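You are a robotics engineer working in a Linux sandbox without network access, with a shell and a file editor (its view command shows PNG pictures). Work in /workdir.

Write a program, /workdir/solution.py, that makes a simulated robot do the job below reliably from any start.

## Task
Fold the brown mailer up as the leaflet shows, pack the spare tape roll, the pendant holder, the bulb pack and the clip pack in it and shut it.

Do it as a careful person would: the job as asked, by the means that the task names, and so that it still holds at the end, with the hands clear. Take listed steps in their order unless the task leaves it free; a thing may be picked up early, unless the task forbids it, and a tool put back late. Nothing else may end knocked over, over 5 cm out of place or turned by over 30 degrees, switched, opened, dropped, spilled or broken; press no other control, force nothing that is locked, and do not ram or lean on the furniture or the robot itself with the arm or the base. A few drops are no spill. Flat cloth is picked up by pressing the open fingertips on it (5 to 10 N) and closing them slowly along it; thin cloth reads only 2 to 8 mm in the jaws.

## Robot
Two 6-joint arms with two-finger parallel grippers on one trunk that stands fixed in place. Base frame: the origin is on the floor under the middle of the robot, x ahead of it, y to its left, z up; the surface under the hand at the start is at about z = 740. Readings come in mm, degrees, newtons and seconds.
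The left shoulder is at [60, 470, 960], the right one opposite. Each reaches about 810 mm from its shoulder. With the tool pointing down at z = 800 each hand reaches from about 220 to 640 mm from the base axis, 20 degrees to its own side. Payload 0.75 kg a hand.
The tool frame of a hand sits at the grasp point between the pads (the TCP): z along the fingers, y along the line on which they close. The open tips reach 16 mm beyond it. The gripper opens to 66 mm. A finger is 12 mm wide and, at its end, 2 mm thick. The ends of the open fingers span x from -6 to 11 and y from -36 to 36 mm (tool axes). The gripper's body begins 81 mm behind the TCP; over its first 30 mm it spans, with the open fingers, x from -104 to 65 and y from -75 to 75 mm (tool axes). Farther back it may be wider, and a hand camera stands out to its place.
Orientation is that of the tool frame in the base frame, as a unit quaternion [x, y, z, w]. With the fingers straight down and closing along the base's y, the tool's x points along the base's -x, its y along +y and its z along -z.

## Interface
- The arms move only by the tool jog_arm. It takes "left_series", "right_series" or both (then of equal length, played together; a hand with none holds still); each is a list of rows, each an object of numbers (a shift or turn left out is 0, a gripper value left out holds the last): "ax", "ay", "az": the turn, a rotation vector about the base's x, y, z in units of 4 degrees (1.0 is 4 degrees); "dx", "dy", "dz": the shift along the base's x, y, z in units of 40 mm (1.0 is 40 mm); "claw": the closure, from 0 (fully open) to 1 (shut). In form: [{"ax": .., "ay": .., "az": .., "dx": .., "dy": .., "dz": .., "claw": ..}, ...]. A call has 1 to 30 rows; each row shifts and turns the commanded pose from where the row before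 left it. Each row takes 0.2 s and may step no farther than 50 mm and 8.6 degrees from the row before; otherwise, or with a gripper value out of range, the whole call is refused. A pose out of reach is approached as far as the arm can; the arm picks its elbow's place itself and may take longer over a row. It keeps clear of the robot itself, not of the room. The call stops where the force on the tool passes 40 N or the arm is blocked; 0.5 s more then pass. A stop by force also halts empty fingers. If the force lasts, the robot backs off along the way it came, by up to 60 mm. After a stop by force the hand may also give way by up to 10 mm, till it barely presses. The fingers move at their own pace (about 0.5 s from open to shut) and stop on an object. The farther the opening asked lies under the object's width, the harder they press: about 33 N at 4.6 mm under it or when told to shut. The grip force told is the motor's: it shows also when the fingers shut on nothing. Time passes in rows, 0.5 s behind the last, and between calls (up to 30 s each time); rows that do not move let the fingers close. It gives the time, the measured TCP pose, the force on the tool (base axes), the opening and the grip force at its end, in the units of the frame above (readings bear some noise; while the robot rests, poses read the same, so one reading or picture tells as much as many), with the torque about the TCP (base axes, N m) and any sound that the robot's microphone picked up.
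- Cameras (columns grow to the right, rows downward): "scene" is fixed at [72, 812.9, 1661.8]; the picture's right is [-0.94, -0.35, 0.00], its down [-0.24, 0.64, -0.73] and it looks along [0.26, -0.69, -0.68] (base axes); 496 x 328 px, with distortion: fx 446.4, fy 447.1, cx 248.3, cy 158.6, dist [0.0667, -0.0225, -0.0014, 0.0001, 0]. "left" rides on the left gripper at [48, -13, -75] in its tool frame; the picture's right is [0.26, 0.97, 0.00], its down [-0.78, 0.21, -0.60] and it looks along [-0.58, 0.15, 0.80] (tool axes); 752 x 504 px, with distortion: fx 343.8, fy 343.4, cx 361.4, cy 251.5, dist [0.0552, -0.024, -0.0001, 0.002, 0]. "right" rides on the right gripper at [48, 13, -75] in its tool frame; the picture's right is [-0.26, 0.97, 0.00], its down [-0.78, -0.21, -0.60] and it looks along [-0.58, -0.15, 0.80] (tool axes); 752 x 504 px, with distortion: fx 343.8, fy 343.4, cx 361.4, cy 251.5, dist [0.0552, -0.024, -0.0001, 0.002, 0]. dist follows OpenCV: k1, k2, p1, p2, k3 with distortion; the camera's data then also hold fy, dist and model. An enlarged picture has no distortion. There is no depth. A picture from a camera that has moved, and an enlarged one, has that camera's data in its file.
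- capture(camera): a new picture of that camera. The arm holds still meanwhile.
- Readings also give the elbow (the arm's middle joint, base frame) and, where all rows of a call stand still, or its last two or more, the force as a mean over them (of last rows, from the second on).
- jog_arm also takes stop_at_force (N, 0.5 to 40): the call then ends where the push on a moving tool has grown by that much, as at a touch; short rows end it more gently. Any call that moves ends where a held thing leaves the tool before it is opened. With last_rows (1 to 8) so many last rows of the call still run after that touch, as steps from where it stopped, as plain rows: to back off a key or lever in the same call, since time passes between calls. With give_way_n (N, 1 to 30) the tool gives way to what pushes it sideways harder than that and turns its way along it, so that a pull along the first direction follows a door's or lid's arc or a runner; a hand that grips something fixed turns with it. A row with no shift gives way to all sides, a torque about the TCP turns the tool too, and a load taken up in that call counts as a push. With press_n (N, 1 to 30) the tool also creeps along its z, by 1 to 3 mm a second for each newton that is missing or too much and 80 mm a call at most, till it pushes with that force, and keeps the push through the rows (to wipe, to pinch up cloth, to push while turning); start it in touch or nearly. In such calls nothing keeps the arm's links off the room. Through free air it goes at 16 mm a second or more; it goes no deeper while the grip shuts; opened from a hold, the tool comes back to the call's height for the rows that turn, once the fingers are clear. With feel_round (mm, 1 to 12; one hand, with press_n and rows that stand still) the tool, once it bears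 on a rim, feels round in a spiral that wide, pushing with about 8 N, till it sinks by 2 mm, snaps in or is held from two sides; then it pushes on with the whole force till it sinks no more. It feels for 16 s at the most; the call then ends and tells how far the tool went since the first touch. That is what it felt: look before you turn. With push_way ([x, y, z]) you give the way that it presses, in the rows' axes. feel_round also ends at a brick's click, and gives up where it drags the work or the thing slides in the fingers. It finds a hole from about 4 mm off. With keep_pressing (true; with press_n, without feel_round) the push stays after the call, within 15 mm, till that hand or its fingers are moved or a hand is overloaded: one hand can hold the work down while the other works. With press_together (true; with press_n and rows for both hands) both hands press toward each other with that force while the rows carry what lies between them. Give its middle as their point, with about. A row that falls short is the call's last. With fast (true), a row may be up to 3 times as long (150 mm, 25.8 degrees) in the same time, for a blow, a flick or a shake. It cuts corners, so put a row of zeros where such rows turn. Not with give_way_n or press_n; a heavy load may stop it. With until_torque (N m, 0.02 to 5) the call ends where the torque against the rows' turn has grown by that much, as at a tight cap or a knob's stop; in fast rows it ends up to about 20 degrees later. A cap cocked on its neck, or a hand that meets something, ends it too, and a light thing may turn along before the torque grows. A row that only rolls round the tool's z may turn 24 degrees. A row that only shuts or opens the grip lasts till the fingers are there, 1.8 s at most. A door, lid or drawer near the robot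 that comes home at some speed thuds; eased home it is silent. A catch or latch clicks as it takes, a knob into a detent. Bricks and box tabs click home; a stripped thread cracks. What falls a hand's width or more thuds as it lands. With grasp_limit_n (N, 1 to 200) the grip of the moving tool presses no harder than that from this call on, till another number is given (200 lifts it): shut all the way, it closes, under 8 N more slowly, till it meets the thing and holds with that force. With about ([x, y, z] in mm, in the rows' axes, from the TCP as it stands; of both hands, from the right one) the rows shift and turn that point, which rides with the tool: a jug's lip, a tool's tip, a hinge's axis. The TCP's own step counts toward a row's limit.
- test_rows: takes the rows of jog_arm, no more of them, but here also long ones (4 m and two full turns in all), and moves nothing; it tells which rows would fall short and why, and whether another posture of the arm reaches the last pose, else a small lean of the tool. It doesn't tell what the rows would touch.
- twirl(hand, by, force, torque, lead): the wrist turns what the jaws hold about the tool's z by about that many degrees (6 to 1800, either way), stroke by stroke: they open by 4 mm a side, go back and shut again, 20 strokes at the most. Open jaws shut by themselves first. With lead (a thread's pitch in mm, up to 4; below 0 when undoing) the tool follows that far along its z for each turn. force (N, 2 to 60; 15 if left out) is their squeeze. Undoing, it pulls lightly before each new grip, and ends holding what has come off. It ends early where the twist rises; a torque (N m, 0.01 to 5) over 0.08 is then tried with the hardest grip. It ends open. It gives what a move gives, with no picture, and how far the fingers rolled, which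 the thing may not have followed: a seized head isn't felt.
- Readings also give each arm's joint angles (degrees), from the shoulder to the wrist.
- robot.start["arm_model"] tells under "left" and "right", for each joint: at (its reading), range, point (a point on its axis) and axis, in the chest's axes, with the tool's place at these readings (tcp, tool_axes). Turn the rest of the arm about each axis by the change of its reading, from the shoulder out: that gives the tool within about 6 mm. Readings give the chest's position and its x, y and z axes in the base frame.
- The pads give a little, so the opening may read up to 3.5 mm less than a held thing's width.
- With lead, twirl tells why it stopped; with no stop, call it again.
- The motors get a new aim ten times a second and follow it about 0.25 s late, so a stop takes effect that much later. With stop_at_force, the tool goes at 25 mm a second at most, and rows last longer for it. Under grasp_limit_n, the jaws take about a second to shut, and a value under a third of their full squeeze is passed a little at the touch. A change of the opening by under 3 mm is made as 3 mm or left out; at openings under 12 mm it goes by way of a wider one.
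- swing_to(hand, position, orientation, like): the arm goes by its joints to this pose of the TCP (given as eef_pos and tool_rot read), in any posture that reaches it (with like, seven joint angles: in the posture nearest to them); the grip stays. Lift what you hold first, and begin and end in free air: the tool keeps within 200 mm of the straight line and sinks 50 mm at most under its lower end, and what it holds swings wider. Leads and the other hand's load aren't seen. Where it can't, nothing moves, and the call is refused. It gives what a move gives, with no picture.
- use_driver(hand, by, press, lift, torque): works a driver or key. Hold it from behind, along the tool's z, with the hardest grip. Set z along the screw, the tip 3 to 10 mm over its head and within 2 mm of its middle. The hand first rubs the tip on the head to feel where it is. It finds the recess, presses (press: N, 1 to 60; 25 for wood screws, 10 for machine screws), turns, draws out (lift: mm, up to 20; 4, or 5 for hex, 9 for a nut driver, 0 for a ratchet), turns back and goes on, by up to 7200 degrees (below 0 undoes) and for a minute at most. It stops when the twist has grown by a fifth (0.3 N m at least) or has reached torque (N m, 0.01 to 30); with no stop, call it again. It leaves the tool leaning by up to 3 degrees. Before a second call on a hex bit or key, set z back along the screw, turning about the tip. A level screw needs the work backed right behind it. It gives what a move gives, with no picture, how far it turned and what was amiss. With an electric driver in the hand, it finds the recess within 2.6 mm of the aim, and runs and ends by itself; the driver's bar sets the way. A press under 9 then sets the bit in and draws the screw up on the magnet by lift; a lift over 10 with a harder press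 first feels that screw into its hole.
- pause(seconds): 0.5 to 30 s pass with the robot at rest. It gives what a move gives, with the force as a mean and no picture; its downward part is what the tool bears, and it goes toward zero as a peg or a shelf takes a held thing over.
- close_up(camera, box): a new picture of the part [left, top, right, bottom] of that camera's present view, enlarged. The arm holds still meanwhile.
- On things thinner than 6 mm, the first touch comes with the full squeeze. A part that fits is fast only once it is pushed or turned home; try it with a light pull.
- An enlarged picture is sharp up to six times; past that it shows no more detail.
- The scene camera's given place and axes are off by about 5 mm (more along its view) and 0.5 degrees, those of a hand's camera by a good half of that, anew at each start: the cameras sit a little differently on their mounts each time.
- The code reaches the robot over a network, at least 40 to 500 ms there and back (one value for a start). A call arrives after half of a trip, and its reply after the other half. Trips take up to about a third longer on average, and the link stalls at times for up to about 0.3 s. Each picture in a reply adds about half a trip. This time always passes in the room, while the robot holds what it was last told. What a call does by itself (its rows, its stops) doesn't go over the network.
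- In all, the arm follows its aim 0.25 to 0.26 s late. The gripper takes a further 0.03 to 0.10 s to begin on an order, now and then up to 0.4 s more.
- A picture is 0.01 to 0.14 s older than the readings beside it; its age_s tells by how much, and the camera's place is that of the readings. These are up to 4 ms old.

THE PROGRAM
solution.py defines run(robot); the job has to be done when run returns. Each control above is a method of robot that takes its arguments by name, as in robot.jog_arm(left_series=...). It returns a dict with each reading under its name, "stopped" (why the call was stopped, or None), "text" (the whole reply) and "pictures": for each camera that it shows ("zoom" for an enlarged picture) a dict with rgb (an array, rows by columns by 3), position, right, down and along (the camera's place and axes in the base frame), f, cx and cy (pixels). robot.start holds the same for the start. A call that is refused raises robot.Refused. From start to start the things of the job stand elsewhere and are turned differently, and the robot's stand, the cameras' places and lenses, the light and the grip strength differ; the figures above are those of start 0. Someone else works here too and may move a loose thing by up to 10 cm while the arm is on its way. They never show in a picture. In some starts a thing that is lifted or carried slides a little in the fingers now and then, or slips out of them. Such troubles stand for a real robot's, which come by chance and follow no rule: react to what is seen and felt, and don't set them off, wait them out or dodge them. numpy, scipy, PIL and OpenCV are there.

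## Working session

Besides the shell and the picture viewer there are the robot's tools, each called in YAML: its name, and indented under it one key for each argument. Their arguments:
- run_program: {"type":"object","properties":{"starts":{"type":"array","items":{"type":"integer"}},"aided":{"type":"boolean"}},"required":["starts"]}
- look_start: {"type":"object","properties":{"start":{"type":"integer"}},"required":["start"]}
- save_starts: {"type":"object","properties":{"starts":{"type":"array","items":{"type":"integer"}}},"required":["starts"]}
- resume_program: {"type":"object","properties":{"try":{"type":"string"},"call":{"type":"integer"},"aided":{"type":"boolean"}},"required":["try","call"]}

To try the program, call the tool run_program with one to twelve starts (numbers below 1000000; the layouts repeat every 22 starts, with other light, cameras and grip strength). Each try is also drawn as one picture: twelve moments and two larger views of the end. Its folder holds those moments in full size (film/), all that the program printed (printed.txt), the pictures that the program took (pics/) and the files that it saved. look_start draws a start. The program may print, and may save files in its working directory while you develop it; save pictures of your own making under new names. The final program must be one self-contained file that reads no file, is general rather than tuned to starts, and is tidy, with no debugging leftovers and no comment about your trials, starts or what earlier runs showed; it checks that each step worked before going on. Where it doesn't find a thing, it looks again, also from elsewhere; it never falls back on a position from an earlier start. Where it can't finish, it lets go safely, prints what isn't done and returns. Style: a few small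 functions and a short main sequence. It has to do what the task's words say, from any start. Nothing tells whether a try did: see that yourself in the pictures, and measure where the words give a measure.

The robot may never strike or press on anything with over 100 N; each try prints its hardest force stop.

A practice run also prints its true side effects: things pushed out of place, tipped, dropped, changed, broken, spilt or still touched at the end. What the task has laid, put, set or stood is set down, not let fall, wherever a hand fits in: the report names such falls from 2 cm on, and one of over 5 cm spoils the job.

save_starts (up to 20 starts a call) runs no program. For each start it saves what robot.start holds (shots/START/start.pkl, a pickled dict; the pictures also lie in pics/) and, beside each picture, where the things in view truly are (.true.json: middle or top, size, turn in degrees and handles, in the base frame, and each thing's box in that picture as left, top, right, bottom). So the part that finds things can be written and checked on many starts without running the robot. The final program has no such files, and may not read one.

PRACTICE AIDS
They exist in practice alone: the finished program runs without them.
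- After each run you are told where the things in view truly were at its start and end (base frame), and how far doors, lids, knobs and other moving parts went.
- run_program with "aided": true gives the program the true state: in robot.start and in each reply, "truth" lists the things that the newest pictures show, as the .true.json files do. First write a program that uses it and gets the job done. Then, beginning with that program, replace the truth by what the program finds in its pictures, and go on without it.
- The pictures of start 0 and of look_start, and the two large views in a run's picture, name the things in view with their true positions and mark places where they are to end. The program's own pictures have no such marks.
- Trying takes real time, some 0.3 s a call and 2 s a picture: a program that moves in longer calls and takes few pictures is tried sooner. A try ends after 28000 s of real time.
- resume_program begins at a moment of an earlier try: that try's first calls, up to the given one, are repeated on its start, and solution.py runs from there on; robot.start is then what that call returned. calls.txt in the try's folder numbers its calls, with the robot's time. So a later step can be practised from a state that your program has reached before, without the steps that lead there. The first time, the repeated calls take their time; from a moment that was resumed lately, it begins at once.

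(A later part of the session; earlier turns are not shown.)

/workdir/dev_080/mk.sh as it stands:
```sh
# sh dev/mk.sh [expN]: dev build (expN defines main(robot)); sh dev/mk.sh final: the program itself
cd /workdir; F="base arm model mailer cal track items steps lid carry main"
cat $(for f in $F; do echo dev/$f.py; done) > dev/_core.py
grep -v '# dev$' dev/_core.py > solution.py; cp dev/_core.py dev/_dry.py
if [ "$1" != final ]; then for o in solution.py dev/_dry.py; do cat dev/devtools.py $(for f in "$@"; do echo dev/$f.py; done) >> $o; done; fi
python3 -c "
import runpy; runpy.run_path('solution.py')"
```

```bash
cd /workdir && sh dev/mk.sh && python3 dev/fake.py | head -5; sh dev/mk.sh final && cp solution.py final_083.py && wc -l solution.py && awk 'length>120' solution.py | wc -l && grep -nE "open\(|pickle|truth|# dev|start[0-9]|run [0-9]|TODO|debug" solution.py; python3 -m pyflakes solution.py 2>&1 | head; cat dev/cal.py dev/track.py
```

```text
The mailer is folded, packed and shut.
dry ok, rows 1562 sum 632097.33
bend/step/limit watchL:33/0/13 releaseL:31/0/11 releaseR:31/0/7 dragL:15/10/35 pinch_upL:33/8/5 pinR:15/6/20 unpinR:15/7/20 crease_wallL:39/8/13 fold_earL:25/13/24 fold_earR:25/13/25 scoop_sideL:23/15/31 roll_sideL:12/28/32 scoop_sideR:21/17/32 roll_sideR:12/31/32 pack_itemL:29/9/11 pack_itemR:34/13/7 fold_tuckR:33/16/11 shut_lidR:29/14/26
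  scoop_wall:996 lfinger-bearL-4 lfinger-fearL-4
  crease_wall:1043 lfinger-wingL-10 lfinger-lid-5
1732 solution.py
0
python3.13: No module named pyflakes


# ---------------------------------------------------------------- calibrating the arms on the flat blank

# azimuth, tilt and roll of the left hand, the spot it looks at (x, y from the blank's middle), its height
VIEWPOINTS = ((-40, 0, 0, 0, 40, 190), (-90, 35, -70, 0, 60, 170), (-95, 40, -150, 0, 50, 150),
              (-20, 35, -120, 20, 30, 170), (-10, 20, 0, -30, 60, 130), (-50, 30, 80, 20, 20, 170),
              (-10, 45, 130, 10, 60, 150), (-110, 25, 100, 0, 50, 150), (-90, 20, 0, 0, 90, 120))


def flat_outline(step=3):
    """Points on the rim of the flat blank and its slots, with their outward normals."""
    polys = [np.array(p[3], np.float32) for p in PANELS.values()]
    slots = [np.float32([(a * 18, b * 85), (a * 41.5, b * 85), (a * 41.5, b * 89.5), (a * 18, b * 89.5)])
             for a in (1, -1) for b in (1, -1)]
    out = []
    for k, poly in enumerate(polys + slots):
        solid = k < len(polys)
        sign = np.sign(cv2.contourArea(poly, True)) * (1 if solid else -1)
        for a, b in zip(poly, np.roll(poly, -1, 0)):
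            length = np.linalg.norm(b - a)
            if length < 4:
                continue
            normal = sign * np.array([b[1] - a[1], a[0] - b[0]]) / length
            n = int(length / step)
            for p in a + (b - a) * ((np.arange(n) + .5) / n)[:, None]:
                if not solid or all(cv2.pointPolygonTest(q, tuple(map(float, p + normal)), False) < 0 for q in polys):
                    out.append(np.r_[p, normal])
    return np.array(out)


OUTLINE = flat_outline()


def card_mask(rgb):
    r, g, b = rgb.astype(np.float32).transpose(2, 0, 1)
    return ((r - b) / (r + b + 20) > 0.12) & (r > 45) & (r > g)


def shifted(pic, x):
    return pic['p'] + x[:3], rotv(x[3:] / 300) @ pic['R']


def match_outline(pic, pose, radii):
    """Moves the camera till the flat blank's outline lies on the picture's edges; gives the matches."""
    rgb = pic['rgb']
    dark = cv2.morphologyEx((rgb.max(2) < 48).astype(np.uint8), cv2.MORPH_OPEN, np.ones((9, 9)))
    dark = cv2.dilate(dark, np.ones((5, 5))).astype(np.float32)
    red, card = gaussian_filter(rgb[..., 0].astype(np.float32), 0.7), gaussian_filter(card_mask(rgb) * 1.0, 0.7)
    uv, out = OUTLINE[:, :2], OUTLINE[:, 2:]
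    W, Wn, Wt = (on_table(pose, uv + d) for d in (0, out * 0.5, out[:, ::-1] * [.5, -.5]))
    x = np.zeros(6)
    for radius in radii:
        cam = shifted(pic, x)
        q = project(pic, W, cam)
        n = (project(pic, Wt, cam) - q)[:, ::-1] * [1, -1]
        n *= (np.sign(((project(pic, Wn, cam) - q) * n).sum(1)) / (np.linalg.norm(n, axis=1) + 1e-9))[:, None]
        ok = (q > 3).all(1) & (q < np.array(rgb.shape[1::-1]) - 4).all(1)
        ok &= (W - cam[0]) @ cam[1][:, 2] > 0.55 * np.linalg.norm(W - cam[0], axis=1)
        s = np.arange(-radius - 1, radius + 1.01, 0.5)
        S = q[:, None] + s[None, :, None] * n[:, None]
        sample = lambda im: map_coordinates(im, [S[..., 1], S[..., 0]], order=1, mode='nearest')
        profile, s = sample(card if radius > 5 else red), s[2:-2]
        drop = np.where(sample(dark)[:, 2:-2] > 0, 0, profile[:, :-4] - profile[:, 4:])
        i, k = np.arange(len(q)), np.clip(np.argmax(drop * (1 - 0.3 * np.abs(s) / radius), 1), 1, len(s) - 2)
        a, b, c = drop[i, k - 1], drop[i, k], drop[i, k + 1]
        seen = q + (s[k] + 0.25 * np.clip((a - c) / np.minimum(a - 2 * b + c, -1e-6), -1, 1))[:, None] * n
        ok &= b > (0.4 if radius > 5 else 15)
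        if ok.sum() < 40:
            return None
        miss = lambda y: ((project(pic, W[ok], shifted(pic, y)) - seen[ok]) * n[ok]).sum(1)
        x = least_squares(lambda y: np.r_[miss(y), y * 0.02], x, loss='cauchy', f_scale=max(0.7, radius / 6)).x
    good = np.abs(miss(x)) < 1.2
    if good.mean() < 0.8 or good.sum() < 100:
        return None
    J = np.column_stack([(miss(x + d * 0.1) - miss(x))[good] / 0.1 for d in np.eye(6)])
    return dict(x=x, cam=shifted(pic, x), cov=np.linalg.inv(J.T @ J / 0.8 + 1e-4 * np.eye(6)))


def fit_arm(arm, views):
    """The errors of the arm and of the camera mount that explain where the hand's camera was found."""
    spread = np.r_[1.7, 1.5, 1.5, 3, 2, 3, 14, 14, 3, 2, 2, .4, .4, 3, 3, 3, 1.6, 1.6, 1.6]
    weights = [np.linalg.inv(np.linalg.cholesky(m['cov'] + np.diag([.25] * 3 + [.4] * 3))) for _, m in views]

    def miss(x):
        chain, out = Chain(arm.model, arm.chest, x[:13]), [x / spread]
        for (pic, match), w in zip(views, weights):
            p, R = hand_camera(chain, x[13:], pic)
            out.append(w @ np.r_[match['cam'][0] - p, logr(match['cam'][1] @ R.T) * 300])
        return np.concatenate(out)

    fit = least_squares(miss, np.zeros(19), loss='soft_l1', f_scale=2)
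    arm.true, arm.mount = Chain(arm.model, arm.chest, fit.x[:13]), fit.x[13:]
    return np.sqrt(np.mean(fit.fun[19:] ** 2))


def calibrate(rig, arm, box):
    """Looks at the flat blank from several postures to learn where this hand truly is; tells whether they agree."""
    views, misfit, s = [], 0, arm.side
    for az, tilt, roll, x, y, height in VIEWPOINTS:
        R = aim(az * s, tilt, roll * s)
        sight = R @ unit([-0.25, 0, 1])
        p = box.at(0, 0, 3) + [x, y * s, 0] + sight / sight[2] * height
        try:
            rig.swing(arm, p, R)
        except Failed:
            continue
        pic = rig.picture(arm.name)
        match = match_outline(pic, box.pose, (50, 40, 30, 20, 12, 8, 5, 3, 3)[3 * (len(views) > 2):])
        if match:
            views.append((pic, match))
            misfit = fit_arm(arm, views)
    park(rig, arm)
    return len(views) > 4 and misfit < 1.5


# ---------------------------------------------------------------- following the mailer in pictures

def panel_rims(step=5):
    """Points on the panels' rims (panel, u, v, outward normal), and a raster of each panel."""
    rims, rasters = [], np.zeros((len(PANELS), 600, 600), np.uint8)
    for k, (*_, outline) in enumerate(PANELS.values()):
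        poly = np.float32(outline)
        cv2.fillPoly(rasters[k], [np.int32((poly[:, ::-1] + 300) * 16)], 1, shift=4)
        for a, b in zip(poly, np.roll(poly, -1, 0)):
            n = int(round(np.linalg.norm(b - a) / step))
            out = np.array([b[1] - a[1], a[0] - b[0]]) * np.sign(cv2.contourArea(poly, True))
            rims += [np.r_[k, a + (b - a) * (i + .5) / n, unit(out)] for i in range(n)]
    return np.array(rims), rasters


RIMS, RASTERS = panel_rims()


def warmth(rgb):
    """Above 0.12 on card, about 0 on grey and black things, below 0 on the table."""
    r, _, b = rgb.astype(np.float32).transpose(2, 0, 1)
    return (r - b) / (r + b + 20)


def prepare(pic):
    """Adds the filtered pictures that the edges of the card are looked for in."""
    rgb = cv2.GaussianBlur(pic['rgb'].astype(np.float32), (0, 0), 0.8)
    warm = warmth(rgb)
    pic['maps'] = np.dstack([warm, rgb[..., 0] - rgb[..., 2], np.log(rgb[..., 0] + 8)])
    pic['card'] = cv2.resize(np.clip((warm - 0.05) / 0.1, -1, 1) * (np.abs(warm - 0.04) > 0.08), None, fx=.5, fy=.5)
    return pic


def stacked(box):
    return (np.array(part) for part in zip(*box.frames().values()))


def first_hit(R, t, eye, points):
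    """The panel that each ray from eye through a point meets first (-1: none), and where (1: at the point)."""
    origin, rays = np.einsum('kj,kji->ki', eye - t, R)[:, None], (points - eye) @ R
    s = -origin[..., 2] / (rays[..., 2] + 1e-9)
    at = np.clip(origin[..., :2] + s[..., None] * rays[..., :2] + 300.5, 0, 599).astype(int)
    s = np.where((RASTERS[np.arange(len(R))[:, None], at[..., 0], at[..., 1]] > 0) & (s > 0), s, 99)
    return np.where(s.min(0) < 99, s.argmin(0), -1), s.min(0)


def visible_edges(box, pic):
    """The rim points that show as edges: panel, place on it, pixel, normal, and whether the table lies beyond."""
    R, t = stacked(box)
    k = RIMS[:, 0].astype(int)
    place, out, normal = np.c_[RIMS[:, 1:3], 0 * k], np.einsum('nij,nj->ni', R[k, :, :2], RIMS[:, 3:]), R[k, :, 2]
    mid = np.einsum('nij,nj->ni', R[k], place) + t[k]
    across = np.cross(np.cross(normal, out), mid - pic['p'])
    across *= (np.sign((across * out).sum(1)) / np.linalg.norm(across, axis=1))[:, None]
    place[:, 2] = 1.5 * np.sign((across * normal).sum(1))
    rim = mid + normal * place[:, 2:]
    beyond, depth = first_hit(R, t, pic['p'], np.vstack([mid - out, rim + 3 * across]))
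    beyond, pixel = beyond[len(k):], project(pic, rim)
    way = (project(pic, rim + np.cross(normal, out)) - pixel)[:, ::-1] * [1, -1]
    length = np.linalg.norm(way, axis=1) * np.linalg.norm(rim - pic['p'], axis=1) / pic['f']
    outwards = np.sign(((project(pic, rim + across) - pixel) * way).sum(1))
    way *= (outwards / (np.linalg.norm(way, axis=1) + 1e-9))[:, None]
    ok = (depth.reshape(2, -1).min(0) > 0.985) & (length > 0.35)
    ok &= (beyond < 0) | (np.abs((R[beyond, :, 2] * normal).sum(1)) < 0.8)
    ok &= (pixel > 4).all(1) & (pixel < np.array(pic['rgb'].shape[1::-1]) - 5).all(1)
    ok &= (rim - pic['p']) @ pic['R'][:, 2] > 0.55 * np.linalg.norm(rim - pic['p'], axis=1)
    return k[ok], place[ok], pixel[ok], way[ok], beyond[ok] < 0


def edge_strength(pic, pixel, way, outer, radius):
    """How much like the expected edge the picture looks, at steps of half a pixel along each normal."""
    s = np.arange(-radius - 2, radius + 2.1, 0.5)
    at = np.float32(pixel[:, None] + s[None, :, None] * way[:, None])
    samples = cv2.remap(pic['maps'], at, None, cv2.INTER_LINEAR, borderMode=cv2.BORDER_REPLICATE)
    warm, red, light = samples.transpose(2, 0, 1)
    slope = red[:, 2:-6] - red[:, 6:-2]
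    to_table = np.clip((warm[:, :-8] - warm[:, 8:] - 0.2) / 0.08, 0, 1) * (warm[:, 8:] < -0.04)
    on_card = np.minimum(warm[:, :-8], warm[:, 8:]) > 0.1
    return s[4:-4], np.where(outer[:, None], to_table * slope / (np.abs(slope) + 20),
                             on_card * np.tanh(np.abs(light[:, 2:-6] - light[:, 6:-2]) / 0.35))


def match_edges(box, pic, radius):
    """The visible rim points and the pixels at which the picture shows them."""
    k, place, pixel, way, outer = visible_edges(box, pic)
    if len(k) == 0:
        return k, place, pixel, way, outer
    s, strength = edge_strength(pic, pixel, way, outer, radius)
    i, j = np.arange(len(k)), np.argmax(strength * (1 - 0.3 * np.abs(s) / radius), 1)
    a, b, c = (strength[i, np.clip(j + d, 0, len(s) - 1)] for d in (-1, 0, 1))
    shift = s[j] + 0.25 * np.clip((a - c) / np.minimum(a - 2 * b + c, -1e-6), -2, 2)
    ok = (b > 0.25) & (outer | (radius < 6))
    return k[ok], place[ok], (pixel + shift[:, None] * way)[ok], way[ok], outer[ok]


def overlap(box, pics):
    """How well the mailer's shadow in the pictures covers card and spares the table, in pixels."""
    total = 0
    polys = [np.c_[PANELS[name][3]] @ R[:, :2].T + t for name, (R, t) in box.frames().items()]
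    for pic in pics:
        mask = np.zeros(pic['card'].shape, np.uint8)
        for poly in np.split(project(pic, np.vstack(polys)), np.cumsum([len(p) for p in polys])[:-1]):
            cv2.fillPoly(mask, [np.int32(poly * 8 - 4)], 1, shift=4)
        total += 4 * pic['card'][mask > 0].sum()
    return total


def agreement(box, pics):
    """The overlap, plus a reward for edges that lie where the pictures show some."""
    total = overlap(box, pics)
    for pic in pics:
        _, _, pixel, way, outer = visible_edges(box, pic)
        if len(outer):
            total += 40 * (edge_strength(pic, pixel, way, outer, 1.5)[1].max(1) - 0.3).sum()
    return total


def find_pose(box, pics, steps=(24, 12, 6, 3)):
    """Shifts and turns the model till it overlaps the card best."""
    best = overlap(box, pics)
    for step in steps:
        for _ in range(8):
            tried = [box.moved(way * step) for way in np.vstack([np.diag([1, 1, .4]), -np.diag([1, 1, .4])])]
            scores = [overlap(other, pics) for other in tried]
            if max(scores) <= best:
                break
            best, box.pose = max(scores), tried[np.argmax(scores)].pose


def find_angles(box, pics, ranges):
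    """Tries each crease through its range."""
    for name, (low, high) in ranges.items():
        score = lambda a: agreement(box.moved(0, **{name: a}), pics) - abs(a - box.angles[name])
        box.angles[name] = max(np.arange(low, high + 1, 1.5 if name in ('back', 'lid') else 3), key=score)


def refine(box, pics, loose, radii):
    """Fits pose and creases to the edges; gives how many rim points lie on an edge."""
    names = list(PANELS)[1:]
    first = np.r_[box.pose, [box.angles[n] for n in names]]
    spread = np.r_[30, 30, 10, [8 if n in loose else 0.6 if abs(box.angles[n]) < 3 else 1.5 for n in names]]
    x = first.copy()

    def misses(x, matches):
        R, t = stacked(Mailer(x[:3], dict(zip(names, x[3:]))))
        return np.concatenate([((project(pic, np.einsum('nij,nj->ni', R[k], place) + t[k]) - seen) * way).sum(1)
                               for pic, (k, place, seen, way, _) in zip(pics, matches)])

    for radius in radii:
        matches = [match_edges(box, pic, radius) for pic in pics]
        miss = misses(x, matches)
        J = np.column_stack([(misses(x + d, matches) - miss) * 10 for d in np.eye(len(x)) / 10])
        trust, step = np.concatenate([np.where(m[4], 0.3, 0.1) for m in matches]), np.zeros(len(x))
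        for _ in range(5):
            w = trust / (1 + ((miss + J @ step) / max(1, radius / 4)) ** 2)
            prior = spread ** -2. / (1 + ((x + step - first) / spread / 3) ** 2)
            step = -np.linalg.solve(J.T @ (J * w[:, None]) + np.diag(prior), J.T @ (w * miss) + prior * (x - first))
        x += step
        box.pose = x[:3].copy()
        box.angles.update(zip(names, x[3:]))
    return (np.abs(miss + J @ step) < 1.5).sum()


def track(box, pics, **ranges):
    """Updates the model from pictures; the creases named may be anywhere in their ranges."""
    find_pose(box, pics)
    refine(box, pics, (), (8, 5))
    if ranges:
        for _ in range(2):
            find_angles(box, pics, ranges)
            find_pose(box, pics, (6, 3))
            refine(box, pics, ranges, (8, 5, 4))
        find_angles(box, pics, ranges)
    return refine(box, pics, ranges, (3, 3, 3))
```

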